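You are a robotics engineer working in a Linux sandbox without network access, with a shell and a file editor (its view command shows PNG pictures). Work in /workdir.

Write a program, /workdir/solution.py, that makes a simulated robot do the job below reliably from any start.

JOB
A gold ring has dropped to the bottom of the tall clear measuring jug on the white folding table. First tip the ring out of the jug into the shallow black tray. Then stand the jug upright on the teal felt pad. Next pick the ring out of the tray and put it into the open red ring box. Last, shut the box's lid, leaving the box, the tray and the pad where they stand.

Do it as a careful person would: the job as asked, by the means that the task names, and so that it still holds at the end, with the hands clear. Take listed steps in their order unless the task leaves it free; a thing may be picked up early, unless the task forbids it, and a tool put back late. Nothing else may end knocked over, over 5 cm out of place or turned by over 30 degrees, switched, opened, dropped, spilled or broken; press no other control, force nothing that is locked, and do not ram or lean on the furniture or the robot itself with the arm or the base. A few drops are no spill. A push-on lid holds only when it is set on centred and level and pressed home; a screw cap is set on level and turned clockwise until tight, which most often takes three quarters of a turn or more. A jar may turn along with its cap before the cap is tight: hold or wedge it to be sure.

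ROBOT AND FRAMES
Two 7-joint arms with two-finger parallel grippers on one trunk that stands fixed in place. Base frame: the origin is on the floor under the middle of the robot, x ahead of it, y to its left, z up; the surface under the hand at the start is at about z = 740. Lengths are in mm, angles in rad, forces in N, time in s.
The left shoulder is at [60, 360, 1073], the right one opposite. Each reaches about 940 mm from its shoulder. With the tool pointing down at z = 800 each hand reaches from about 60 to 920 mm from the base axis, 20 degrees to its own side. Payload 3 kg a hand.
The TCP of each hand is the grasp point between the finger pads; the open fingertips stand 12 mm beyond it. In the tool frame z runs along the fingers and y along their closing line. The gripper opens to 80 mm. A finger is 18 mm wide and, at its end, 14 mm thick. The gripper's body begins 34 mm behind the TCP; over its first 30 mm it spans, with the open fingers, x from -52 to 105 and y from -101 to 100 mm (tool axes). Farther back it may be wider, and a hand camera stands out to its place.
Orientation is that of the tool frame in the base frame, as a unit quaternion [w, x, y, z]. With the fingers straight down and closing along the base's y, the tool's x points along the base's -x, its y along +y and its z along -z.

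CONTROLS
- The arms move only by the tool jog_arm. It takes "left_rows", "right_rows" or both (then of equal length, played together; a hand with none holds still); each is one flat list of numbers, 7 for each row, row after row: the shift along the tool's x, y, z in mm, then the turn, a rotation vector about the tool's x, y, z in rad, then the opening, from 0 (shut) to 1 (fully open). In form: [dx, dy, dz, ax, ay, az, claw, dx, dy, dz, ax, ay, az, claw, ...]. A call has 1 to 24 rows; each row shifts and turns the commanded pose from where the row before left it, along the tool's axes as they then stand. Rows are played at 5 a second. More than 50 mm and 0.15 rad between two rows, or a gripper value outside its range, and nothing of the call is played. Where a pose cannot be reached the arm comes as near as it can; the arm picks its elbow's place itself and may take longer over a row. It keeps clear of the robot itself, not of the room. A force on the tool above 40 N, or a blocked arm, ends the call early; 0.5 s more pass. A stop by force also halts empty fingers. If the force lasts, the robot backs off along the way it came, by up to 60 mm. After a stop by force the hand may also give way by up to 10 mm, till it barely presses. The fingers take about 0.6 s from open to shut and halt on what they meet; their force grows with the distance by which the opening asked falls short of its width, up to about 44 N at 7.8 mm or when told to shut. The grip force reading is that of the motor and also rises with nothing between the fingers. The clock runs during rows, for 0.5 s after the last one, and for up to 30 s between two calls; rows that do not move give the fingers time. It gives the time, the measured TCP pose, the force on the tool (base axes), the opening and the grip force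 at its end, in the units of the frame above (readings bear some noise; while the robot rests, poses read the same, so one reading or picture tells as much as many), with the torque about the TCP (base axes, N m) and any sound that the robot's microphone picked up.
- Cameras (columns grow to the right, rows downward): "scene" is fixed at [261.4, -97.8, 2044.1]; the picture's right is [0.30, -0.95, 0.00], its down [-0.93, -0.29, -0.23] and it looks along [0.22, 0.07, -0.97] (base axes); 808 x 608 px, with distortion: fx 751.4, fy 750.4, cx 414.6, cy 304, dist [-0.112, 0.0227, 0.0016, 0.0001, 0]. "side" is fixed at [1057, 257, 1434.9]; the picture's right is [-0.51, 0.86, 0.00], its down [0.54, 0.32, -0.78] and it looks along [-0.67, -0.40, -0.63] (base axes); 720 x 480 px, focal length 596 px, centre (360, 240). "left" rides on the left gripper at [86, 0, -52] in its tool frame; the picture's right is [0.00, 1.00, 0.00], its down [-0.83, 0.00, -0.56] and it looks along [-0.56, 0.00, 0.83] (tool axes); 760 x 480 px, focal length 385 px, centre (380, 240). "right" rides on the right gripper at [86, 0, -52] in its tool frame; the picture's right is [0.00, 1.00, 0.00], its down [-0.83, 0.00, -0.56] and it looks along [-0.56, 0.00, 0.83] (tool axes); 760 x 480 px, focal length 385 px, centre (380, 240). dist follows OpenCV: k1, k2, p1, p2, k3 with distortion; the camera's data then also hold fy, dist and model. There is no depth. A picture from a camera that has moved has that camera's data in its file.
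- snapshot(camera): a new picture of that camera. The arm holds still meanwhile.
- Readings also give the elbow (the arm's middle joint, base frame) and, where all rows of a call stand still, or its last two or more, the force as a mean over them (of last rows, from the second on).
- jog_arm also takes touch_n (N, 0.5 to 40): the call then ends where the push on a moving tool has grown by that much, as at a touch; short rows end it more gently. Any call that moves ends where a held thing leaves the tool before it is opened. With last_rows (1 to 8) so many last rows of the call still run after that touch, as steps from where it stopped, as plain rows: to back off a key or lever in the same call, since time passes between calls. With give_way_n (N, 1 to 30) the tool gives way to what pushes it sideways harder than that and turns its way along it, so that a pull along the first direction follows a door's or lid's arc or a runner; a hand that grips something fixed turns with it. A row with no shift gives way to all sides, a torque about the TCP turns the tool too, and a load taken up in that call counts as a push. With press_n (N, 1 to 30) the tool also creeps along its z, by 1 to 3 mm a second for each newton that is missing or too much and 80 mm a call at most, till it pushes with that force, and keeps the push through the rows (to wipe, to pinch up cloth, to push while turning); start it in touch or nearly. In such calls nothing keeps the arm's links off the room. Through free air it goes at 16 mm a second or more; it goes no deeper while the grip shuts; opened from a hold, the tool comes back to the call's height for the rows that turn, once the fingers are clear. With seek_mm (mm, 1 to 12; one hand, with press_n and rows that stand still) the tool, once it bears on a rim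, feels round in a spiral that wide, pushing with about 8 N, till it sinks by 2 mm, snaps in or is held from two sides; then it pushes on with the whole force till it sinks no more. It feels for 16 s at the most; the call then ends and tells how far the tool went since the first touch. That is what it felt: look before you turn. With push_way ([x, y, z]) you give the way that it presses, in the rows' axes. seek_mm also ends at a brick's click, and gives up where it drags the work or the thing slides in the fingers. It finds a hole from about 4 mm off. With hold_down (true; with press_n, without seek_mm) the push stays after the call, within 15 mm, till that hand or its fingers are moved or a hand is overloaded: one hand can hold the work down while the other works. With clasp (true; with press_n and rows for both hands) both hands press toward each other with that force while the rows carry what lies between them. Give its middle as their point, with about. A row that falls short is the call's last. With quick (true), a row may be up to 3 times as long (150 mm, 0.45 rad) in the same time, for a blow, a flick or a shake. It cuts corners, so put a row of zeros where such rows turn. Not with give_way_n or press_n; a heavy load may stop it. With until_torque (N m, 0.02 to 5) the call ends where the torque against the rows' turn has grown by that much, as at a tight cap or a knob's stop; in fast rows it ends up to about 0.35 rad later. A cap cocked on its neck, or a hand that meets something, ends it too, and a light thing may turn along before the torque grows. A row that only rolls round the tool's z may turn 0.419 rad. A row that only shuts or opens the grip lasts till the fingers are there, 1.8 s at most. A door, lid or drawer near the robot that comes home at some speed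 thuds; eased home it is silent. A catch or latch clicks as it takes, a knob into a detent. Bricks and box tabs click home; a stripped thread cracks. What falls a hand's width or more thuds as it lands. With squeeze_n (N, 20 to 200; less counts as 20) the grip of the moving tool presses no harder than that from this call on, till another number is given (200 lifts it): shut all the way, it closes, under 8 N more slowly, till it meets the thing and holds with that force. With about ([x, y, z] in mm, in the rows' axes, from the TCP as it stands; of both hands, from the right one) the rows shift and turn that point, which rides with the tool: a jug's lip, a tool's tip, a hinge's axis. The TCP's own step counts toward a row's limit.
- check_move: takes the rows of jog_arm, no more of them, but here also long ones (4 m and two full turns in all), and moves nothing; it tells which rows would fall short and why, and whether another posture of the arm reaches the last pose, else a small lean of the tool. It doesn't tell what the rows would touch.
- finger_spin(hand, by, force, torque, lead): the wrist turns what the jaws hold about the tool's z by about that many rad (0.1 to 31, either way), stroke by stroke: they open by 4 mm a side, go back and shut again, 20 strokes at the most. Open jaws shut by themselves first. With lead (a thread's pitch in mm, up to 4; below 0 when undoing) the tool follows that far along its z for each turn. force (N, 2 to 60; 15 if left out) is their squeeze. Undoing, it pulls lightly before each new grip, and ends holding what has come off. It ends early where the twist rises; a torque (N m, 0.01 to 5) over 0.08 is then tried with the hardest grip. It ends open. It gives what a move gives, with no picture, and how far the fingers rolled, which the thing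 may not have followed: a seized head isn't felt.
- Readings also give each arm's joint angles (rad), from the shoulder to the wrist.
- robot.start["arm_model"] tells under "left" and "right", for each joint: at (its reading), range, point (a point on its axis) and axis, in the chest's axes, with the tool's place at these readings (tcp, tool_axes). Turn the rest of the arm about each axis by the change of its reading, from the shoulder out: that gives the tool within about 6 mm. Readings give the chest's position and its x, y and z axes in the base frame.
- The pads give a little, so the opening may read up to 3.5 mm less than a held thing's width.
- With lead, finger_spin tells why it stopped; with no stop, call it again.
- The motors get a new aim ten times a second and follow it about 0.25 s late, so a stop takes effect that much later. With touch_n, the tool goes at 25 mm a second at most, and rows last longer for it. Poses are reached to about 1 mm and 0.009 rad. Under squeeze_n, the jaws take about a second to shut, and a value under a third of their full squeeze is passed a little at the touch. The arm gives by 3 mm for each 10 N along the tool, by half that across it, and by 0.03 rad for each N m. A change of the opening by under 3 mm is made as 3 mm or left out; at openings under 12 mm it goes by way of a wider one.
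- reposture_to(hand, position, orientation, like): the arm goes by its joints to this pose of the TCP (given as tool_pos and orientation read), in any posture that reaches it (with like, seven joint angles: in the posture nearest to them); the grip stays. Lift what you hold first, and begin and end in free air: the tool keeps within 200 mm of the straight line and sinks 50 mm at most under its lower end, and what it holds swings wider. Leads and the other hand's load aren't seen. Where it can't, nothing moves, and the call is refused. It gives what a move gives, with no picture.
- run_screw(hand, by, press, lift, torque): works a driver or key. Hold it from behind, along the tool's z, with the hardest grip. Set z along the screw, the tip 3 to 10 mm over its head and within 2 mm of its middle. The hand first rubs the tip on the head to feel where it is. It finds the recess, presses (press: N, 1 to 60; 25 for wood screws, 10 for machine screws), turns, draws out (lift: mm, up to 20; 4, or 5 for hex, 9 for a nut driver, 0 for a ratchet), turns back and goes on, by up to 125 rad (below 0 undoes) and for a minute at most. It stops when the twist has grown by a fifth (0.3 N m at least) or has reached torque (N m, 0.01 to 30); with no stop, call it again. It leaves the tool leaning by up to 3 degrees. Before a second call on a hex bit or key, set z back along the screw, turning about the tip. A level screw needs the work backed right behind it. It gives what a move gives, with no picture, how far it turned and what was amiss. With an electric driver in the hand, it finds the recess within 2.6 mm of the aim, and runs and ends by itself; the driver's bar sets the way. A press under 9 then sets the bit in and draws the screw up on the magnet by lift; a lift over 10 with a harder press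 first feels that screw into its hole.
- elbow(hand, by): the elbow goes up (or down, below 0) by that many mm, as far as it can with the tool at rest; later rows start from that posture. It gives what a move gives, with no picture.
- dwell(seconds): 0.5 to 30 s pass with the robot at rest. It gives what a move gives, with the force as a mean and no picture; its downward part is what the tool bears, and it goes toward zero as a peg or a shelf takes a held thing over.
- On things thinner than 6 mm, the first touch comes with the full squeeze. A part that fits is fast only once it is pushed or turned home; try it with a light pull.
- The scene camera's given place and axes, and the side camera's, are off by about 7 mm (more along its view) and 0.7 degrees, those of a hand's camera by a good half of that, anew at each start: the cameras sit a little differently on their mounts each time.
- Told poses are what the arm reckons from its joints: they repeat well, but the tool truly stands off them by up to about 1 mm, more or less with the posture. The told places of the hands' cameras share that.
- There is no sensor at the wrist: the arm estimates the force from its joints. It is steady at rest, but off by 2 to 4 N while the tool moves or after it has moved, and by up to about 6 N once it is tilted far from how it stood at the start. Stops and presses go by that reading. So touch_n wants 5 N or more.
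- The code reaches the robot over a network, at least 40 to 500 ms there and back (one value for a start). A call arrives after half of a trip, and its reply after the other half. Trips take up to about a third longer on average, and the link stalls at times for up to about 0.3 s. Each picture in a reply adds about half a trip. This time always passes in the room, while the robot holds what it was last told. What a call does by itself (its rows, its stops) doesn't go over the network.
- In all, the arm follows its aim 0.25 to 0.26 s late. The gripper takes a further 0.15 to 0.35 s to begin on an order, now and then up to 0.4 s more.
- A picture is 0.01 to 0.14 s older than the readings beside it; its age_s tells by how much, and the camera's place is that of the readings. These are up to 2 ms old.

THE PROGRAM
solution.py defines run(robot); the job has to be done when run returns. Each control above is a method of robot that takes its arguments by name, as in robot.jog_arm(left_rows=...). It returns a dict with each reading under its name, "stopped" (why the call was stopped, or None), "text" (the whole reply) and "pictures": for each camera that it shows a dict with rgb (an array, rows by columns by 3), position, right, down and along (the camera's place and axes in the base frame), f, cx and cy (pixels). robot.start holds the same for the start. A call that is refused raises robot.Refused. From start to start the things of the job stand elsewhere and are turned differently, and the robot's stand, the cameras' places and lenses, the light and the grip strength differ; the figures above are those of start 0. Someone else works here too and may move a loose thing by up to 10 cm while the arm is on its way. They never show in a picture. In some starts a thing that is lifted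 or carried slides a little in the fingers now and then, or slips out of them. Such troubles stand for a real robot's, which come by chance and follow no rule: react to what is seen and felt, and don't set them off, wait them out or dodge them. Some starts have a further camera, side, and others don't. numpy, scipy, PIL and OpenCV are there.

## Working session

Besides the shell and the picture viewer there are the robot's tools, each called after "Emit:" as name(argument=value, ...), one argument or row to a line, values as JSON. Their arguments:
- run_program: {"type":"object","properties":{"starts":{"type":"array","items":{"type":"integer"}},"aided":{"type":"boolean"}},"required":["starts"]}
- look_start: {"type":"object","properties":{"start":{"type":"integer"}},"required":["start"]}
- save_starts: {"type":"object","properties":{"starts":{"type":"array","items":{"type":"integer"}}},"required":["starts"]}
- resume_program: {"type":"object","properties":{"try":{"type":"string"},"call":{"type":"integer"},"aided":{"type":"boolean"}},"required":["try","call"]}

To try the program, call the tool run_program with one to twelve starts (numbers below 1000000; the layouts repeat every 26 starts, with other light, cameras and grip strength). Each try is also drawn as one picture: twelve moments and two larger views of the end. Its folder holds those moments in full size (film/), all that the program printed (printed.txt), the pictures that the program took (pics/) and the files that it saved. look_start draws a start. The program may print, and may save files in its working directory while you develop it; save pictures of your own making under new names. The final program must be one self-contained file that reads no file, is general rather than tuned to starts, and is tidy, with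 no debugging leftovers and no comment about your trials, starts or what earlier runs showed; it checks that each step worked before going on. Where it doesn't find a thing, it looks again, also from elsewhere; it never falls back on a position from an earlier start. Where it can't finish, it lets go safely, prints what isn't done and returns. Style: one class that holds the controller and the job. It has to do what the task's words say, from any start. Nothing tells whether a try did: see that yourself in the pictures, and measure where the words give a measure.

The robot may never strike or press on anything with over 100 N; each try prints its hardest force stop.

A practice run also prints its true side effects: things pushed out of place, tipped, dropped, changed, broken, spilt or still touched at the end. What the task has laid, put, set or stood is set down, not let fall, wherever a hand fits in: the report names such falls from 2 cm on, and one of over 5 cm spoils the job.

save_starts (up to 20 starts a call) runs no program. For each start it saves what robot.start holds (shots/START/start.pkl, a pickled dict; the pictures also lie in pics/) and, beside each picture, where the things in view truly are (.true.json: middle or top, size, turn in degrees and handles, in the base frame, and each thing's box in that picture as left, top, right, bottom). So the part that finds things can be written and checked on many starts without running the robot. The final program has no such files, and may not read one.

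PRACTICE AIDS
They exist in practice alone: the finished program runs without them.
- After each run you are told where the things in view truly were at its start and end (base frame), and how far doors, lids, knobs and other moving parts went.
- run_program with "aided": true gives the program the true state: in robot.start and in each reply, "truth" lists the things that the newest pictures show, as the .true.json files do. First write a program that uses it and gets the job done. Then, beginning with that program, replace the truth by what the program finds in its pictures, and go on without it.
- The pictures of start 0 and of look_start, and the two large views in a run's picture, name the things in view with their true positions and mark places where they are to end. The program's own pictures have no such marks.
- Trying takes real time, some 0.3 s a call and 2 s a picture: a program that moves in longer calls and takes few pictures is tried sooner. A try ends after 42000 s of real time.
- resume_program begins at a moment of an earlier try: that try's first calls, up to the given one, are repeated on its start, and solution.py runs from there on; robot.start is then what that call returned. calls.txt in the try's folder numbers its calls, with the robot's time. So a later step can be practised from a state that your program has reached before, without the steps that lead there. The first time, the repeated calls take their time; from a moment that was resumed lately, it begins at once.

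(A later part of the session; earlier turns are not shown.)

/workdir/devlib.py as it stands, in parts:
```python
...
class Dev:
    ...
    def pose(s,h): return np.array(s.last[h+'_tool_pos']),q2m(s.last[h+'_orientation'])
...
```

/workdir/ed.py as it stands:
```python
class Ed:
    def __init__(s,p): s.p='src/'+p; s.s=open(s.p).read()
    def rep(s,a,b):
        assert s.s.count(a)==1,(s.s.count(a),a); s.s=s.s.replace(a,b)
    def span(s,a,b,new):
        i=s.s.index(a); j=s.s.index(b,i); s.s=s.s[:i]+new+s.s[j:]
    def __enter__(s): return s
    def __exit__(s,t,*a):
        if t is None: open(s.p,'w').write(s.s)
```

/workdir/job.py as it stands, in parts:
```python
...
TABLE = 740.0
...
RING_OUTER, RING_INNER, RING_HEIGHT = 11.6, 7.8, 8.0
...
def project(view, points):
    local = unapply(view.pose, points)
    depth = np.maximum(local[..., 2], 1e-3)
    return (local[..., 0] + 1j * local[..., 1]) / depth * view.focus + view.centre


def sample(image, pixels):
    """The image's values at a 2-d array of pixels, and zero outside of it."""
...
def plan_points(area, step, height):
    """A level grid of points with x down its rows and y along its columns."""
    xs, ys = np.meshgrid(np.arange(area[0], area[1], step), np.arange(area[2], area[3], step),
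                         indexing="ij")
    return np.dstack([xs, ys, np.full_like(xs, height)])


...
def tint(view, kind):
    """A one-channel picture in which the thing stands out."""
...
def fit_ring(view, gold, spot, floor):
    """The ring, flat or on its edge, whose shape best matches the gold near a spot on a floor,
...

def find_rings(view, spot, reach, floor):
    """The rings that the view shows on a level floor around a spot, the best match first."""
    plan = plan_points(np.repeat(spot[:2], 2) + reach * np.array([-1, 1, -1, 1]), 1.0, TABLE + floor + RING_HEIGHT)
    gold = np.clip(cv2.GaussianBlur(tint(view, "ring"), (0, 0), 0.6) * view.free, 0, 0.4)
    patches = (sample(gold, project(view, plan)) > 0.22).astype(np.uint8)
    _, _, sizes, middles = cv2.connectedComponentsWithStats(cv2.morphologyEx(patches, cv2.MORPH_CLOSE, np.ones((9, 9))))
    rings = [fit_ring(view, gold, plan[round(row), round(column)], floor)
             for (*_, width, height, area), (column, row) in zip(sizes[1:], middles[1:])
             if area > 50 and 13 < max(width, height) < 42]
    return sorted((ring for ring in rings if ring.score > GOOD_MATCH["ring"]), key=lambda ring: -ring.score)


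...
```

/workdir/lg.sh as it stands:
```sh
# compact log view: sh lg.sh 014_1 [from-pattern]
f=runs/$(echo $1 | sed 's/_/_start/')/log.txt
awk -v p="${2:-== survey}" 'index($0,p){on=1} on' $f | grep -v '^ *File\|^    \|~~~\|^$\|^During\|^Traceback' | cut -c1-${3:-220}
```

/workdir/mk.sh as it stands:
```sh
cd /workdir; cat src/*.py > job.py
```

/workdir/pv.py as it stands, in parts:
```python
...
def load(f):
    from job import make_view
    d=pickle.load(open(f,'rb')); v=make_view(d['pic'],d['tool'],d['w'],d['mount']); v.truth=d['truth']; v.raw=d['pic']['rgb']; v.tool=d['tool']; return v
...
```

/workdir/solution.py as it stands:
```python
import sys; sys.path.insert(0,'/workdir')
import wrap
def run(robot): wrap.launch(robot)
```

```bash
cd /workdir && sed -n '/^85 /,/^170 /p' runs/031_start223/log.txt | cut -c1-200 | head -150
```

```text
85 173s jog l [519.3, -179.2, 759.1] w 42.0 Fz 0.0
86 176s jog l [519.3, -179.2, 759.1] w 19.7 Fz 0.0 ring[522, -181, 748, 55, 0]
87 177s jog l [517.9, -179.6, 796.7] w 19.7 Fz -2.1 ring[521, -182, 785, 55, 0]
   == take_ring True t=177 cpu=39 call=87
   plan bring the ring to the box: left #1332 gap 14 score 37 q [0.2, 1.0, 0.1, 1.1, 0.3, 1.0, 1.6]
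   plan bring the ring to the box: left #60 gap 6 score 13
89 192s jog l [778.3, 147.6, 827.3] w 0.0 Fz 1.1 ring[834, 159, 745, -113, 174] STOP stopped in row 19 (left hand): the held thing left the tool; the commanded pose is now the
90 dwell ring[831, 159, 743, -110, 175]
91 198s rep l [718.2, 63.9, 988.6] w 0.0 Fz -0.9
   v20 box 0.78 err [0.4, 1.8, -0.2]
   v20 rings [(0.94, 'F', [-5.3, -0.3, 13.0])]
94 205s rep l [790.4, 195.6, 1058.4] w 0.0 Fz -0.8
   v21 box 0.79 err [0.8, 0.6, -0.2]
   v21 rings []
97 211s rep l [379.8, 559.8, 1150.0] w 0.0 Fz -0.3
98 216s rep r [648.5, 149.1, 1031.1] w 59.8 Fz 0.6
   v22 box 0.79 err [1.2, 0.2, -0.7]
   v22 rings []
   == box_ring False t=217 cpu=54 call=100
101 221s rep r [462.9, -70.8, 1028.8] w 59.8 Fz 1.0
   v23 tray 0.77 err [-0.6, -2.2, -0.5]
   v23 rings []
104 227s rep r [560.0, -238.9, 1098.4] w 59.8 Fz -2.7
   v24 tray 0.81 err [-1.0, 0.0, -0.5]
   v24 rings []
107 231s rep r [459.1, -320.3, 1067.6] w 59.8 Fz -1.4
   v25 tray 0.81 err [1.6, 3.4, -0.3]
   v25 rings []
110 237s rep r [380.1, -559.8, 1150.3] w 59.8 Fz -1.6
111 241s rep l [751.3, 33.1, 988.1] w 0.0 Fz 0.3
   v26 box 0.76 err [-0.4, 2.0, 0.3]
   v26 rings [(0.97, 'U', [-49.6, -100.2, 20.6]), (0.94, 'F', [-5.1, -0.6, 13.0])]
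114 248s rep l [789.9, 196.5, 1058.6] w 0.0 Fz 0.2
   v27 box 0.79 err [1.4, -0.2, -0.2]
   v27 rings []
117 254s rep l [379.3, 560.1, 1150.3] w 0.0 Fz -0.3
118 259s rep r [648.7, 148.3, 1031.4] w 59.8 Fz -0.3
   v28 box 0.79 err [0.6, -0.2, -0.7]
   v28 rings []
121 263s rep r [687.2, 146.8, 1029.1] w 59.8 Fz 0.7
   v29 rings [(0.97, 'F', [-2.1, 1.0, 1.0]), (0.91, 'U', [-38.1, -123.0, 8.6])]
124 266s rep r [750.6, 160.1, 933.2] w 59.8 Fz 0.1
   v30 rings [(0.98, 'F', [-2.1, 1.0, 1.0])]
127 273s rep r [380.4, -559.5, 1150.3] w 59.8 Fz -1.7
128 277s rep l [828.7, 281.1, 908.0] w 0.0 Fz -0.5
   v31 rings [(0.97, 'F', [-2.1, 1.5, 1.0])]
   == ring_astray True t=278 cpu=65 call=130
   plan pick up the ring: left #105 gap 21 score 50 q [0.3, 1.2, -0.0, 0.8, 0.0, 1.1, -1.2]
131 284s jog l [828.5, 281.3, 908.4] w 42.0 Fz -0.2
132 289s rep l [829.5, 160.9, 809.8] w 42.0 Fz -0.2
   v32 rings []
   == take_ring False t=290 cpu=70 call=134
   == box_ring False t=290 cpu=70 call=134
135 292s jog l [804.1, 167.2, 858.8] w 42.0 Fz -0.4
136 294s rep l [432.2, -192.8, 1028.3] w 42.0 Fz 1.2
   v33 tray 0.78 err [0.0, 0.4, -0.3]
   v33 rings []
139 300s rep l [379.6, 559.9, 1149.8] w 42.0 Fz -0.4
140 304s rep r [510.3, -48.7, 1098.6] w 59.8 Fz 0.7
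   v34 tray 0.80 err [-0.4, 0.4, -0.3]
   v34 rings []
143 309s rep r [596.8, -199.5, 1098.9] w 59.8 Fz -1.6
   v35 tray 0.81 err [-0.4, 2.0, -0.3]
   v35 rings []
146 314s rep r [380.2, -560.3, 1150.4] w 59.8 Fz -1.1
147 318s rep l [750.3, 33.2, 988.6] w 42.0 Fz 0.1
   v36 box 0.76 err [-0.2, 2.0, 0.3]
   v36 rings [(0.97, 'U', [-49.4, -100.2, 20.6]), (0.94, 'F', [-5.4, -0.6, 13.0])]
150 325s rep l [789.9, 195.7, 1058.4] w 42.0 Fz -0.5
   v37 box 0.79 err [1.0, 0.2, -0.2]
   v37 rings []
153 331s rep l [380.0, 560.4, 1150.3] w 42.0 Fz -0.7
154 335s rep r [648.1, 149.4, 1031.5] w 59.8 Fz 1.1
   v38 box 0.79 err [0.2, -0.2, -0.2]
   v38 rings []
157 339s rep r [737.6, 160.9, 1028.8] w 59.8 Fz -0.5
   v39 rings [(0.96, 'F', [-2.1, 1.5, 1.0]), (0.86, 'U', [-52.6, -126.0, 8.6]), (0.73, 'U', [70.9, -104.5, 8.6])]
160 342s rep r [751.0, 160.7, 933.1] w 59.8 Fz -1.6
   v40 rings [(0.98, 'F', [-2.1, 1.5, 1.0])]
163 348s rep r [380.1, -559.6, 1150.5] w 59.8 Fz -1.2
164 352s rep l [829.1, 281.9, 908.3] w 42.0 Fz 0.7
   v41 rings [(0.97, 'F', [-1.6, 1.5, 1.0])]
   == ring_astray True t=353 cpu=82 call=166
   plan pick up the ring: left #17 gap 11 score 40 q [0.2, 1.1, 0.0, 1.0, 0.3, 1.0, 1.7]
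167 359s jog l [829.1, 282.1, 907.9] w 42.0 Fz 0.0
168 361s rep l [829.5, 160.4, 810.9] w 42.0 Fz 1.4
   v42 rings [(0.93, 'F', [-2.1, 0.5, 1.0])]
171 363s jog l [829.0, 158.3, 782.2] w 42.0 Fz 1.0
172 365s jog l [829.0, 159.0, 756.5] w 42.0 Fz 1.1
173 368s jog l [829.1, 158.8, 756.6] w 26.6 Fz 1.1 ring[830, 159, 743, -112, 175]
174 369s jog l [829.4, 159.0, 797.6] w 26.6 Fz -1.0 ring[830, 159, 784, -111, 174]
   == take_ring True t=369 cpu=88 call=174
   plan bring the ring to the box: left #1581 gap 17 score 34 q [-0.1, 0.9, 0.5, 1.7, 0.8, 0.3, 1.5]
   plan bring the ring to the box: left #3 gap 12 score 33
176 379s jog l [798.8, 141.8, 833.0] w 26.6 Fz 0.4 ring[798, 141, 819, -117, 172]
   lid 100 v43 box 0.74 err [0.2, 0.6, 0.3]
179 382s jog l [793.9, 118.5, 804.2] w 26.6 Fz 0.7 ring[793, 118, 791, -116, 173]
180 384s jog l [791.6, 110.8, 785.7] w 26.6 Fz 1.0 ring[791, 110, 772, -117, 173]
181 385s jog l [791.8, 111.0, 785.1] w 31.7 Fz 0.9 ring[790, 110, 755, -117, 175] box[792, 104, 754, 165, 0] lid[781, 60, 798, 100, 0]
182 387s jog l [799.6, 143.7, 832.8] w 31.7 Fz -2.3
183 389s rep l [789.8, 185.8, 988.9] w 31.7 Fz 0.6
   v44 box 0.79 err [1.2, -0.2, 0.3]
   v44 rings [(0.92, 'F', [-1.0, 0.6, 1.0])]
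   == box_ring True t=390 cpu=98 call=185
   plan shut the lid: left #125 gap 47 score 78 q [0.4, 1.0, -0.0, 1.0, 0.0, 1.2, -0.1]
186 396s jog l [789.9, 185.7, 988.1] w 0.0 Fz 0.5
187 400s rep l [780.1, 50.9, 888.3] w 0.0 Fz -0.4
   lid 100 v45 box 0.77 err [-0.6, 0.8, 0.8]
190 403s jog l [777.1, 52.1, 854.3] w 0.0 Fz 0.1
191 407s jog l [796.2, 123.6, 826.6] w 0.0 Fz 0.1 lid[789, 95, 792, 30, 0]
192 409s jog l [795.2, 124.5, 886.0] w 0.0 Fz -0.5
193 410s jog l [795.7, 124.0, 886.4] w 79.4 Fz 0.2
194 413s rep l [711.4, 64.7, 984.2] w 79.4 Fz -0.2
   lid 20 v46 box 0.68 err [-0.0, -2.0, -3.1]
   lid 30 v46 box 0.82 err [-1.4, -0.4, 0.3]
   lid 40 v46 box 0.70 err [-1.8, 1.4, 2.5]
   == push_lid False t=414 cpu=104 call=196
   plan shut the lid: left #150 gap 37 score 79 q [0.4, 1.0, -0.0, 1.1, 0.0, 1.1, 0.1]
197 419s jog l [711.4, 63.9, 984.8] w 0.0 Fz 0.1
198 422s rep l [784.8, 83.6, 872.4] w 0.0 Fz 0.7
   lid 30 v47 box 0.81 err [-0.6, -0.0, 0.3]
201 424s jog l [785.3, 83.4, 837.2] w 0.0 Fz -0.1
202 427s jog l [791.4, 109.1, 804.1] w 0.0 Fz 0.7 lid[791, 103, 781, 6, 0]
203 430s jog l [791.9, 108.7, 798.2] w 0.0 Fz 1.2 lid[791, 103, 777, 0, 0] STOP stopped in row 9 (left hand): the force on the tool changed by as much as was asked; the c HEARD thud
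204 431s jog l [792.0, 108.6, 798.2] w 0.0 Fz 0.2 STOP stopped in row 5 (left hand): the force on the tool changed by as much as was asked; the c
205 433s jog l [791.7, 109.2, 857.4] w 0.0 Fz 1.2
206 434s jog l [791.5, 109.2, 857.9] w 79.9 Fz 0.1
207 437s rep l [717.9, 103.3, 991.9] w 79.9 Fz 0.4
   lid 0 v48 box 0.82 err [-0.6, -0.4, 0.8]
   lid 10 v48 box 0.70 err [-1.8, -0.0, 1.0]
   lid 20 v48 box 0.61 err [-0.8, 0.8, 1.5]
   == push_lid True t=438 cpu=110 call=209
   == shut_lid True t=438 cpu=110 call=209
210 441s rep l [577.5, 151.0, 1078.8] w 79.9 Fz -2.6
   v49 jug 0.59 err [-1.6, 0.1, -0.5]
   v49 pad 0.63 err [-1.0, -1.0, 0.5]
213 446s rep l [379.6, 560.5, 1150.5] w 79.9 Fz 0.0
   == let_go True t=446 cpu=112 call=213
PRINT The job is done.
```

```bash
cd /workdir && cat pv.py | head -20; python3 pv.py 2 1 031_223:32,42
```

```text
import sys,pickle,cv2; from mont import mont
def load(f):
    from job import make_view
    d=pickle.load(open(f,'rb')); v=make_view(d['pic'],d['tool'],d['w'],d['mount']); v.truth=d['truth']; v.raw=d['pic']['rgb']; v.tool=d['tool']; return v
if __name__=='__main__':
    ims=[]
    for a in sys.argv[3:]:
        r,ns=a.split(':')
        for n in ns.split(','):
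            im=pickle.load(open(f'runs/{r.replace("_","_start")}/v{int(n):02d}.pkl','rb'))['pic']['rgb'][...,::-1].copy(); cv2.putText(im,f'{r}:{n}',(3,20),0,0.7,(0,255,255),2); ims.append(im)
    mont(ims,'v/a.png',int(sys.argv[1]),float(sys.argv[2]))
```

View /workdir/v/a.png

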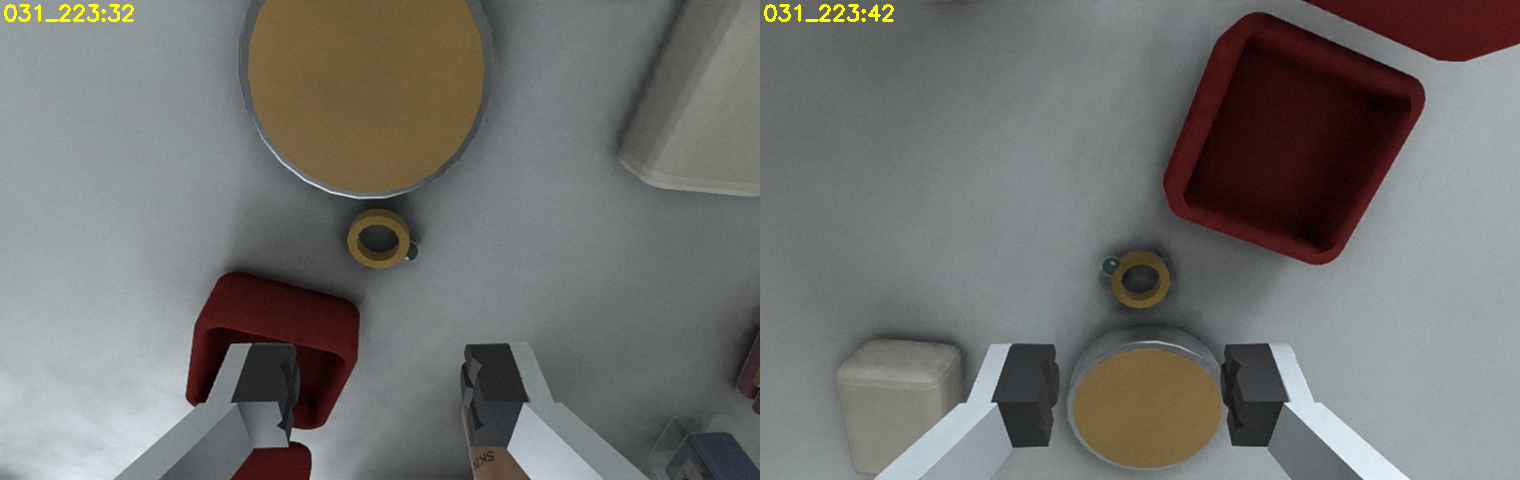

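```bash
cd /workdir && cat > t_r.py <<'EOF'
import numpy as np, cv2, job
from job import *
from pv import load
v=load('runs/031_start223/v32.pkl')
spot=np.array([829,160,744.]); reach=30; floor=0
plan = plan_points(np.repeat(spot[:2], 2) + reach * np.array([-1, 1, -1, 1]), 1.0, TABLE + floor + RING_HEIGHT)
gold = np.clip(cv2.GaussianBlur(tint(v, "ring"), (0, 0), 0.6) * v.free, 0, 0.4)
patches = (sample(gold, project(v, plan)) > 0.22).astype(np.uint8)
print(cv2.connectedComponentsWithStats(patches)[2])
print(cv2.connectedComponentsWithStats(cv2.morphologyEx(patches, cv2.MORPH_CLOSE, np.ones((9, 9))))[2])
r=fit_ring(v,gold,spot,0); print(r)
EOF
python3 t_r.py
```

```text
[[   0    0   60   60 3020]
 [  52    1    8   41  230]
 [  21   19   26   23  350]]
[[   0    0   60   60 2819]
 [  21    0   39   42  781]]
namespace(score=np.float32(0.93021274), middle=array([828.48227866, 161.55316401, 744.        ]), axis=array([0., 0., 1.]), flat=np.True_, floor=0, gem=array([ 0.93969262, -0.34202014,  0.        ]))
```

```bash
cd /workdir && cp job.py job_old.py && python3 - <<'EOF'
from ed import Ed
with Ed('b_vision.py' if 'def find_rings' in open('src/b_vision.py').read() else 'c_vision2.py') as e:
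    e.rep("""    _, _, sizes, middles = cv2.connectedComponentsWithStats(cv2.morphologyEx(patches, cv2.MORPH_CLOSE, np.ones((9, 9))))
""","""    joined = cv2.morphologyEx(patches, cv2.MORPH_CLOSE, np.ones((9, 9)))
    _, labels, sizes, _ = cv2.connectedComponentsWithStats(joined)
    _, _, sizes, middles = cv2.connectedComponentsWithStats(np.where(sizes[labels, 2:4].max(2) < 42, joined, patches))
""")
    e.rep('''    """The rings that the view shows on a level floor around a spot, the best match first."""
''','''    """The rings that the view shows on a level floor around a spot, the best match first.
    Patches of gold close to each other count as one, unless that one is too large for a ring."""
''')
EOF
sh mk.sh; grep -n "find_rings" wrap.py | head; cat > t_r2.py <<'EOF'
import numpy as np, glob, pickle, job, job_old, tv, random
from pv import load
fs=sorted(glob.glob('runs/03[01]_start*/v*.pkl')); n=0; diff=0
for f in fs:
    if int(f.split('/v')[-1][:-4])<9: continue
    v=load(f)
    c=v.pose[:3,3]+v.pose[:3,2]*(740-v.pose[2,3])/v.pose[2,2]
    reach=250 if v.pose[2,3]>1000 else 80
    a=job.find_rings(v,c,reach,4); b=job_old.find_rings(v,c,reach,4); n+=1
    if len(a)!=len(b):
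        diff+=1; print(f,[(round(float(r.score),2),r.middle.round()) for r in a],[(round(float(r.score),2),r.middle.round()) for r in b])
print(n,diff)
EOF
timeout 550 python3 t_r2.py
```

```text
56:    spy(job,'find_rings',lambda r,v,*a:f"v{v.n} rings {[(round(float(x.score),2),'F' if x.flat else 'U',r1(x.middle-(T['ring']['centre'] if 'ring' in T else 0),1)) for x in r[:3]]}")
runs/030_start200/v09.pkl [(0.95, array([ 901., -297.,  756.])), (0.94, array([ 890., -234.,  756.])), (0.86, array([1202., -368.,  756.])), (0.84, array([767., -29., 756.])), (0.83, array([1204., -258.,  756.])), (0.82, array([1035., -168.,  756.])), (0.78, array([1197.,  -77.,  756.])), (0.7, array([1073.,   14.,  756.])), (0.7, array([1145., -293.,  756.]))] [(0.95, array([ 901., -297.,  756.])), (0.94, array([ 890., -234.,  756.])), (0.86, array([1202., -368.,  756.])), (0.84, array([767., -29., 756.])), (0.83, array([1204., -258.,  756.])), (0.82, array([1035., -168.,  756.])), (0.7, array([1145., -293.,  756.]))]
runs/030_start200/v22.pkl [(0.71, array([785., -97., 756.]))] []
runs/030_start201/v14.pkl [(0.75, array([ 295., -181.,  756.]))] []
runs/030_start201/v21.pkl [(0.96, array([ 545., -274.,  748.])), (0.74, array([303., -80., 756.]))] [(0.96, array([ 545., -274.,  748.]))]
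runs/030_start202/v23.pkl [(0.85, array([705., 294., 756.]))] []
runs/030_start203/v10.pkl [(0.94, array([ 901., -277.,  756.])), (0.94, array([ 891., -216.,  756.])), (0.93, array([1119., -431.,  756.])), (0.89, array([1191., -334.,  756.])), (0.85, array([1191., -229.,  756.])), (0.77, array([1131.,  -78.,  756.])), (0.74, array([1031., -135.,  756.])), (0.74, array([1137., -277.,  756.])), (0.72, array([1164.,  -51.,  756.])), (0.71, array([ 972., -244.,  756.]))] [(0.94, array([ 901., -277.,  756.])), (0.94, array([ 891., -216.,  756.])), (0.93, array([1119., -431.,  756.])), (0.89, array([1191., -334.,  756.])), (0.85, array([1191., -229.,  756.])), (0.74, array([1031., -135.,  756.])), (0.74, array([1137., -277.,  756.])), (0.72, array([1164.,  -51.,  756.])), (0.71, array([ 972., -244.,  756.]))]
runs/030_start203/v26.pkl [(0.73, array([803.,  76., 756.])), (0.72, array([1119.,   18.,  756.])), (0.72, array([1093.,  -65.,  756.]))] [(0.73, array([803.,  76., 756.])), (0.72, array([1119.,   18.,  756.]))]
runs/030_start204/v24.pkl [(0.94, array([685.,  39., 756.])), (0.8, array([764., -99., 756.]))] [(0.94, array([685.,  39., 756.]))]
runs/030_start204/v25.pkl [(0.75, array([960.,  13., 756.]))] []
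runs/030_start205/v10.pkl [(0.97, array([ 964., -338.,  756.])), (0.95, array([ 954., -277.,  756.])), (0.83, array([1105., -206.,  756.])), (0.8, array([1041., -311.,  756.]))] [(0.97, array([ 964., -338.,  756.])), (0.95, array([ 954., -277.,  756.])), (0.83, array([1105., -206.,  756.]))]
runs/030_start205/v21.pkl [(0.96, array([819.,  74., 748.])), (0.77, array([875., 116., 756.]))] [(0.96, array([819.,  74., 748.]))]
runs/030_start206/v10.pkl [(0.96, array([ 902., -339.,  756.])), (0.95, array([ 891., -277.,  756.])), (0.93, array([ 731., -131.,  756.])), (0.85, array([1190., -403.,  756.])), (0.85, array([1192., -297.,  756.])), (0.84, array([1032., -207.,  756.])), (0.77, array([1176., -123.,  756.])), (0.73, array([1137., -340.,  756.])), (0.69, array([1165., -447.,  756.]))] [(0.96, array([ 902., -339.,  756.])), (0.95, array([ 891., -277.,  756.])), (0.93, array([ 731., -131.,  756.])), (0.85, array([1190., -403.,  756.])), (0.85, array([1192., -297.,  756.])), (0.84, array([1032., -207.,  756.])), (0.73, array([1137., -340.,  756.])), (0.69, array([1165., -447.,  756.]))]
runs/030_start207/v09.pkl [(0.94, array([ 903., -298.,  756.])), (0.93, array([ 892., -234.,  756.])), (0.87, array([1205., -369.,  756.])), (0.85, array([1204., -258.,  756.])), (0.82, array([1036., -167.,  756.])), (0.79, array([ 770., -104.,  756.])), (0.77, array([1189.,  -78.,  756.])), (0.72, array([1147., -297.,  756.])), (0.7, array([1072.,   12.,  756.]))] [(0.94, array([ 903., -298.,  756.])), (0.93, array([ 892., -234.,  756.])), (0.87, array([1205., -369.,  756.])), (0.85, array([1204., -258.,  756.])), (0.82, array([1036., -167.,  756.])), (0.79, array([ 770., -104.,  756.])), (0.77, array([1189.,  -78.,  756.])), (0.72, array([1147., -297.,  756.]))]
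runs/030_start207/v10.pkl [(0.94, array([ 908., -280.,  756.])), (0.93, array([ 897., -218.,  756.])), (0.92, array([1127., -435.,  756.])), (0.8, array([1139.,  -78.,  756.])), (0.75, array([775., -93., 756.])), (0.74, array([1039., -135.,  756.])), (0.74, array([1178.,  -49.,  756.])), (0.74, array([1146., -278.,  756.])), (0.71, array([ 978., -245.,  756.])), (0.69, array([891.,  50., 756.]))] [(0.94, array([ 908., -280.,  756.])), (0.93, array([ 897., -218.,  756.])), (0.92, array([1127., -435.,  756.])), (0.75, array([775., -93., 756.])), (0.74, array([1039., -135.,  756.])), (0.74, array([1146., -278.,  756.])), (0.71, array([ 978., -245.,  756.])), (0.69, array([891.,  50., 756.]))]
runs/030_start207/v25.pkl [(0.77, array([ 902., -179.,  756.])), (0.72, array([ 670., -121.,  756.])), (0.7, array([ 917., -246.,  756.])), (0.7, array([808., -44., 756.])), (0.69, array([809., -44., 756.]))] [(0.77, array([ 902., -179.,  756.])), (0.72, array([ 670., -121.,  756.])), (0.7, array([ 917., -246.,  756.]))]
runs/030_start220/v09.pkl [(0.94, array([ 826., -296.,  756.])), (0.9, array([725.,  -3., 756.])), (0.9, array([ 837., -358.,  756.])), (0.85, array([1129., -326.,  756.])), (0.76, array([1150., -102.,  756.])), (0.76, array([1077., -358.,  756.])), (0.69, array([852.,   6., 756.]))] [(0.94, array([ 826., -296.,  756.])), (0.9, array([725.,  -3., 756.])), (0.9, array([ 837., -358.,  756.])), (0.85, array([1129., -326.,  756.])), (0.69, array([852.,   6., 756.]))]
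runs/030_start222/v10.pkl [(0.94, array([ 897., -283.,  756.])), (0.92, array([ 908., -346.,  756.])), (0.82, array([1040., -215.,  756.])), (0.76, array([1173.,  -48.,  756.])), (0.74, array([1146., -346.,  756.])), (0.69, array([1184., -127.,  756.]))] [(0.94, array([ 897., -283.,  756.])), (0.92, array([ 908., -346.,  756.])), (0.82, array([1040., -215.,  756.])), (0.74, array([1146., -346.,  756.])), (0.69, array([1184., -127.,  756.]))]
runs/030_start222/v13.pkl [(0.79, array([417.,  73., 756.])), (0.78, array([ 661., -320.,  748.])), (0.71, array([428.,  25., 756.])), (0.68, array([431., -43., 756.]))] [(0.78, array([ 661., -320.,  748.])), (0.68, array([431., -43., 756.]))]
runs/030_start222/v20.pkl [(0.7, array([891.,   4., 756.]))] []
runs/030_start222/v25.pkl [(0.74, array([1151., -144.,  756.]))] []
runs/030_start224/v10.pkl [(0.95, array([ 936., -408.,  756.])), (0.93, array([ 937., -301.,  756.])), (0.84, array([ 899., -343.,  756.])), (0.75, array([702.,   3., 756.])), (0.69, array([ 776., -166.,  756.])), (0.68, array([ 757., -207.,  756.]))] [(0.95, array([ 936., -408.,  756.])), (0.93, array([ 937., -301.,  756.])), (0.84, array([ 899., -343.,  756.])), (0.75, array([702.,   3., 756.])), (0.68, array([ 757., -207.,  756.]))]
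runs/031_start201/v09.pkl [(0.92, array([1135., -371.,  756.])), (0.89, array([ 827., -235.,  756.])), (0.89, array([ 838., -298.,  756.])), (0.87, array([1135., -260.,  756.])), (0.78, array([ 959., -168.,  756.])), (0.77, array([1062., -108.,  756.])), (0.75, array([1081., -298.,  756.])), (0.72, array([1161.,  -12.,  756.]))] [(0.92, array([1135., -371.,  756.])), (0.89, array([ 827., -235.,  756.])), (0.89, array([ 838., -298.,  756.])), (0.87, array([1135., -260.,  756.])), (0.78, array([ 959., -168.,  756.])), (0.77, array([1062., -108.,  756.])), (0.75, array([1081., -298.,  756.]))]
runs/031_start208/v09.pkl [(0.93, array([ 897., -360.,  756.])), (0.91, array([ 886., -297.,  756.])), (0.88, array([1197., -329.,  756.])), (0.83, array([1204., -119.,  756.])), (0.77, array([1057.,  -62.,  756.])), (0.74, array([1140., -362.,  756.])), (0.72, array([ 790., -124.,  756.])), (0.7, array([1028., -246.,  756.]))] [(0.93, array([ 897., -360.,  756.])), (0.91, array([ 886., -297.,  756.])), (0.88, array([1197., -329.,  756.])), (0.83, array([1204., -119.,  756.])), (0.74, array([1140., -362.,  756.])), (0.7, array([1028., -246.,  756.]))]
runs/031_start208/v17.pkl [(0.93, array([ 533., -166.,  748.])), (0.74, array([422.,  35., 756.]))] [(0.93, array([ 533., -166.,  748.]))]
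runs/031_start208/v21.pkl [(0.97, array([ 727., -151.,  748.])), (0.78, array([ 790., -126.,  756.]))] [(0.97, array([ 727., -151.,  748.]))]
runs/031_start208/v22.pkl [(0.93, array([ 724., -152.,  748.])), (0.76, array([ 801., -168.,  756.]))] [(0.93, array([ 724., -152.,  748.]))]
runs/031_start209/v16.pkl [(0.82, array([710., 294., 756.]))] []
runs/031_start210/v16.pkl [(0.79, array([664., 296., 756.]))] []
runs/031_start212/v10.pkl [(0.97, array([ 902., -401.,  756.])), (0.94, array([ 891., -340.,  756.])), (0.85, array([1033., -283.,  756.])), (0.8, array([875., -10., 756.])), (0.8, array([1086., -278.,  756.])), (0.8, array([1190., -365.,  756.])), (0.79, array([1188., -162.,  756.])), (0.78, array([1176., -202.,  756.])), (0.7, array([1136., -400.,  756.]))] [(0.97, array([ 902., -401.,  756.])), (0.94, array([ 891., -340.,  756.])), (0.85, array([1033., -283.,  756.])), (0.8, array([875., -10., 756.])), (0.8, array([1086., -278.,  756.])), (0.8, array([1190., -365.,  756.])), (0.79, array([1188., -162.,  756.])), (0.7, array([1136., -400.,  756.]))]
runs/031_start213/v16.pkl [(0.7, array([365.,  -3., 756.]))] []
runs/031_start214/v09.pkl [(0.94, array([ 903., -298.,  756.])), (0.92, array([ 892., -234.,  756.])), (0.89, array([1207., -370.,  756.])), (0.85, array([1206., -259.,  756.])), (0.82, array([1035., -169.,  756.])), (0.78, array([858., 101., 756.])), (0.77, array([1074.,   13.,  756.])), (0.77, array([1201.,  -76.,  756.])), (0.7, array([994., -91., 756.])), (0.69, array([1148., -297.,  756.]))] [(0.94, array([ 903., -298.,  756.])), (0.92, array([ 892., -234.,  756.])), (0.89, array([1207., -370.,  756.])), (0.85, array([1206., -259.,  756.])), (0.82, array([1035., -169.,  756.])), (0.78, array([858., 101., 756.])), (0.77, array([1074.,   13.,  756.])),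 (0.77, array([1201.,  -76.,  756.])), (0.69, array([1148., -297.,  756.]))]
runs/031_start214/v22.pkl [(0.76, array([870.,  26., 756.])), (0.7, array([977., -19., 756.]))] [(0.76, array([870.,  26., 756.]))]
runs/031_start215/v09.pkl [(0.96, array([ 901., -358.,  756.])), (0.95, array([ 890., -295.,  756.])), (0.92, array([770., -89., 756.])), (0.82, array([1035., -244.,  756.])), (0.79, array([1201., -326.,  756.])), (0.75, array([1204., -162.,  756.])), (0.72, array([1144., -357.,  756.])), (0.7, array([1204., -118.,  756.]))] [(0.96, array([ 901., -358.,  756.])), (0.95, array([ 890., -295.,  756.])), (0.92, array([770., -89., 756.])), (0.79, array([1201., -326.,  756.])), (0.72, array([1144., -357.,  756.]))]
runs/031_start215/v10.pkl [(0.96, array([ 906., -339.,  756.])), (0.95, array([776., -78., 756.])), (0.94, array([ 895., -277.,  756.])), (0.81, array([1039., -206.,  756.])), (0.74, array([1185., -120.,  756.])), (0.68, array([1143., -337.,  756.]))] [(0.96, array([ 906., -339.,  756.])), (0.95, array([776., -78., 756.])), (0.94, array([ 895., -277.,  756.])), (0.81, array([1039., -206.,  756.])), (0.68, array([1143., -337.,  756.]))]
runs/031_start223/v10.pkl [(0.96, array([ 903., -281.,  756.])), (0.96, array([ 892., -220.,  756.])), (0.84, array([1194., -341.,  756.])), (0.83, array([1192., -234.,  756.])), (0.83, array([1133.,  -82.,  756.])), (0.79, array([1177.,  -51.,  756.])), (0.76, array([1033., -139.,  756.])), (0.71, array([ 973., -248.,  756.])), (0.71, array([1140., -281.,  756.])), (0.69, array([889.,  48., 756.]))] [(0.96, array([ 903., -281.,  756.])), (0.96, array([ 892., -220.,  756.])), (0.84, array([1194., -341.,  756.])), (0.83, array([1192., -234.,  756.])), (0.76, array([1033., -139.,  756.])), (0.71, array([ 973., -248.,  756.])), (0.71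, array([1140., -281.,  756.])), (0.69, array([889.,  48., 756.]))]
runs/031_start223/v32.pkl [(0.88, array([829., 164., 748.]))] []
runs/031_start223/v46.pkl [(0.73, array([1124.,   26.,  756.])), (0.72, array([ 809., -104.,  756.])), (0.7, array([828., 133., 756.]))] [(0.73, array([1124.,   26.,  756.])), (0.7, array([828., 133., 756.]))]
runs/031_start223/v48.pkl [(0.73, array([1123.,   20.,  756.])), (0.69, array([1128.,  -84.,  756.]))] [(0.73, array([1123.,   20.,  756.]))]
runs/031_start225/v10.pkl [(0.94, array([ 890., -338.,  756.])), (0.93, array([ 901., -399.,  756.])), (0.89, array([ 734., -100.,  756.])), (0.88, array([1188., -363.,  756.])), (0.83, array([1030., -281.,  756.])), (0.8, array([1191., -198.,  756.])), (0.78, array([1179., -162.,  756.])), (0.76, array([1136., -399.,  756.])), (0.69, array([1164., -127.,  756.]))] [(0.94, array([ 890., -338.,  756.])), (0.93, array([ 901., -399.,  756.])), (0.89, array([ 734., -100.,  756.])), (0.88, array([1188., -363.,  756.])), (0.83, array([1030., -281.,  756.])), (0.8, array([1191., -198.,  756.])), (0.78, array([1179., -162.,  756.])), (0.76, array([1136., -399.,  756.]))]
runs/031_start225/v16.pkl [(0.91, array([ 634., -173.,  756.])), (0.8, array([ 414., -482.,  748.]))] [(0.91, array([ 634., -173.,  756.]))]
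runs/031_start225/v17.pkl [(0.83, array([ 569., -315.,  748.])), (0.81, array([ 416., -482.,  748.]))] [(0.83, array([ 569., -315.,  748.]))]
runs/031_start227/v12.pkl [(0.88, array([951.,  76., 756.])), (0.73, array([824., -16., 756.])), (0.73, array([ 910., -288.,  756.]))] [(0.88, array([951.,  76., 756.])), (0.73, array([ 910., -288.,  756.]))]
476 42
```

```bash
cd /workdir && python3 - <<'EOF'
from ed import Ed
with Ed('b_vision.py' if 'def find_rings' in open('src/b_vision.py').read() else 'c_vision2.py') as e:
    e.rep("""    joined = cv2.morphologyEx(patches, cv2.MORPH_CLOSE, np.ones((9, 9)))
    _, labels, sizes, _ = cv2.connectedComponentsWithStats(joined)
    _, _, sizes, middles = cv2.connectedComponentsWithStats(np.where(sizes[labels, 2:4].max(2) < 42, joined, patches))
""","""    _, _, sizes, middles = cv2.connectedComponentsWithStats(cv2.morphologyEx(patches, cv2.MORPH_CLOSE, np.ones((9, 9))))
""")
    e.rep('''    """The rings that the view shows on a level floor around a spot, the best match first.
    Patches of gold close to each other count as one, unless that one is too large for a ring."""
''','''    """The rings that the view shows on a level floor around a spot, the best match first."""
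''')
EOF
sh mk.sh; diff job.py job_old.py && echo same; ./lg.sh 031_225 "." 170 2>/dev/null | sed -n '1,5p'; sed -n '/^3[5-9] /,/^75 /p' runs/031_start225/log.txt | cut -c1-190 | head -70
```

```text
same
36 68s rep l [379.9, 559.9, 1150.5] w 80.0 Fz -0.4
37 72s jog r [631.1, -14.3, 844.8] w 65.9 Fz -0.3
38 73s jog r [631.1, -14.4, 844.8] w 21.8 Fz -0.3
   == take_jug True t=73 cpu=21 call=38
   plan tip the jug over the tray: right #109 gap 34 score 63
40 76s jog r [620.0, -44.9, 890.5] w 0.0 Fz 0.1 jug[629, 67, 800, -84, 0] ring[652, 55, 760, 152, 13] STOP stopped in row 5 (right hand): the held thing left the tool; the commanded pose is 
41 dwell ring[652, 59, 748, 170, 0]
42 80s jog r [620.1, -45.0, 890.4] w 65.7 Fz -0.4
43 82s jog r [619.2, -94.6, 939.7] w 65.7 Fz -1.1
44 85s rep r [620.4, -38.4, 1078.3] w 65.7 Fz 0.3
   v12 jug 0.64 err [-1.8, 2.5, 0.5]
   == empty_jug False t=86 cpu=24 call=46
   plan take the jug: right #109 gap 36 score 64 q [0.1, 0.6, 0.3, 1.9, 0.9, 0.8, 1.1]
47 92s jog r [620.4, -38.3, 1078.5] w 65.7 Fz 0.6
48 95s rep r [644.7, -57.4, 894.1] w 65.7 Fz -0.2
49 98s rep l [540.1, 83.9, 1078.4] w 80.0 Fz -0.2
   v13 jug 0.53 err [1.6, -0.1, -1.3]
52 103s rep l [379.5, 560.1, 1150.2] w 80.0 Fz 0.5
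53 107s jog r [638.8, -10.3, 844.6] w 65.7 Fz -0.5
54 108s jog r [638.7, -10.3, 844.8] w 22.1 Fz -0.4
   == take_jug True t=108 cpu=31 call=54
   plan tip the jug over the tray: right #109 gap 34 score 64
56 115s jog r [575.7, -159.9, 917.6] w 21.8 Fz -3.2 jug[537, -113, 851, -36, 29] ring[518, -106, 782, -144, 29]
57 121s jog r [556.3, -148.6, 970.1] w 21.8 Fz -1.9 jug[550, -157, 879, 76, 56] ring[569, -142, 811, -27, 56]
58 122s jog r [554.9, -148.1, 973.9] w 21.8 Fz -0.7 jug[555, -157, 883, 89, 56] ring[575, -140, 816, -19, 56]
   v14 SLID 10
   == empty_jug False t=123 cpu=32 call=60
   plan tip the jug over the tray: right #109 gap 34 score 78
62 126s jog r [554.1, -147.9, 974.2] w 21.8 Fz -1.3 jug[554, -172, 886, 90, 47] ring[562, -169, 813, -41, 47]
65 133s rep l [278.0, -59.8, 1060.1] w 80.0 Fz -0.8
66 135s jog l [341.6, -183.5, 918.7] w 80.0 Fz -0.3
   v16 tray 0.76 err [2.2, -0.6, -0.2]
69 139s jog l [276.8, -57.0, 1059.6] w 80.0 Fz -0.9
70 143s rep l [380.2, 559.9, 1150.4] w 80.0 Fz 0.4
71 146s jog r [554.9, -253.6, 931.8] w 21.8 Fz -2.3 jug[556, -211, 851, 103, 89] ring[564, -162, 799, 12, 100]
72 151s jog r [554.5, -344.6, 900.4] w 21.8 Fz -2.4 jug[555, -266, 855, -90, 121] ring[565, -313, 747, 43, 175]
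73 154s jog r [555.1, -148.4, 972.5] w 21.8 Fz -1.8 jug[555, -172, 884, 90, 46]
74 159s rep l [281.1, -59.3, 1060.4] w 80.0 Fz -0.9
75 161s jog l [345.9, -183.1, 919.1] w 80.0 Fz -0.1
```

```bash
cd /workdir && cp job.py solution.py && cp job.py job_v24.py && grep -nE "open\(|import |print\(|truth" solution.py
```

```text
6:import copy
7:import itertools
8:import math
9:from collections import Counter
10:from types import SimpleNamespace
12:import cv2
13:import numpy as np
14:from scipy.ndimage import maximum_filter
15:from scipy.optimize import least_squares
16:from scipy.spatial import cKDTree
17:from scipy.spatial.transform import Rotation
1514:                print("Held up:", trouble)
1531:        print("Not done: " + "; ".join(undone) if undone else "The job is done.")
```

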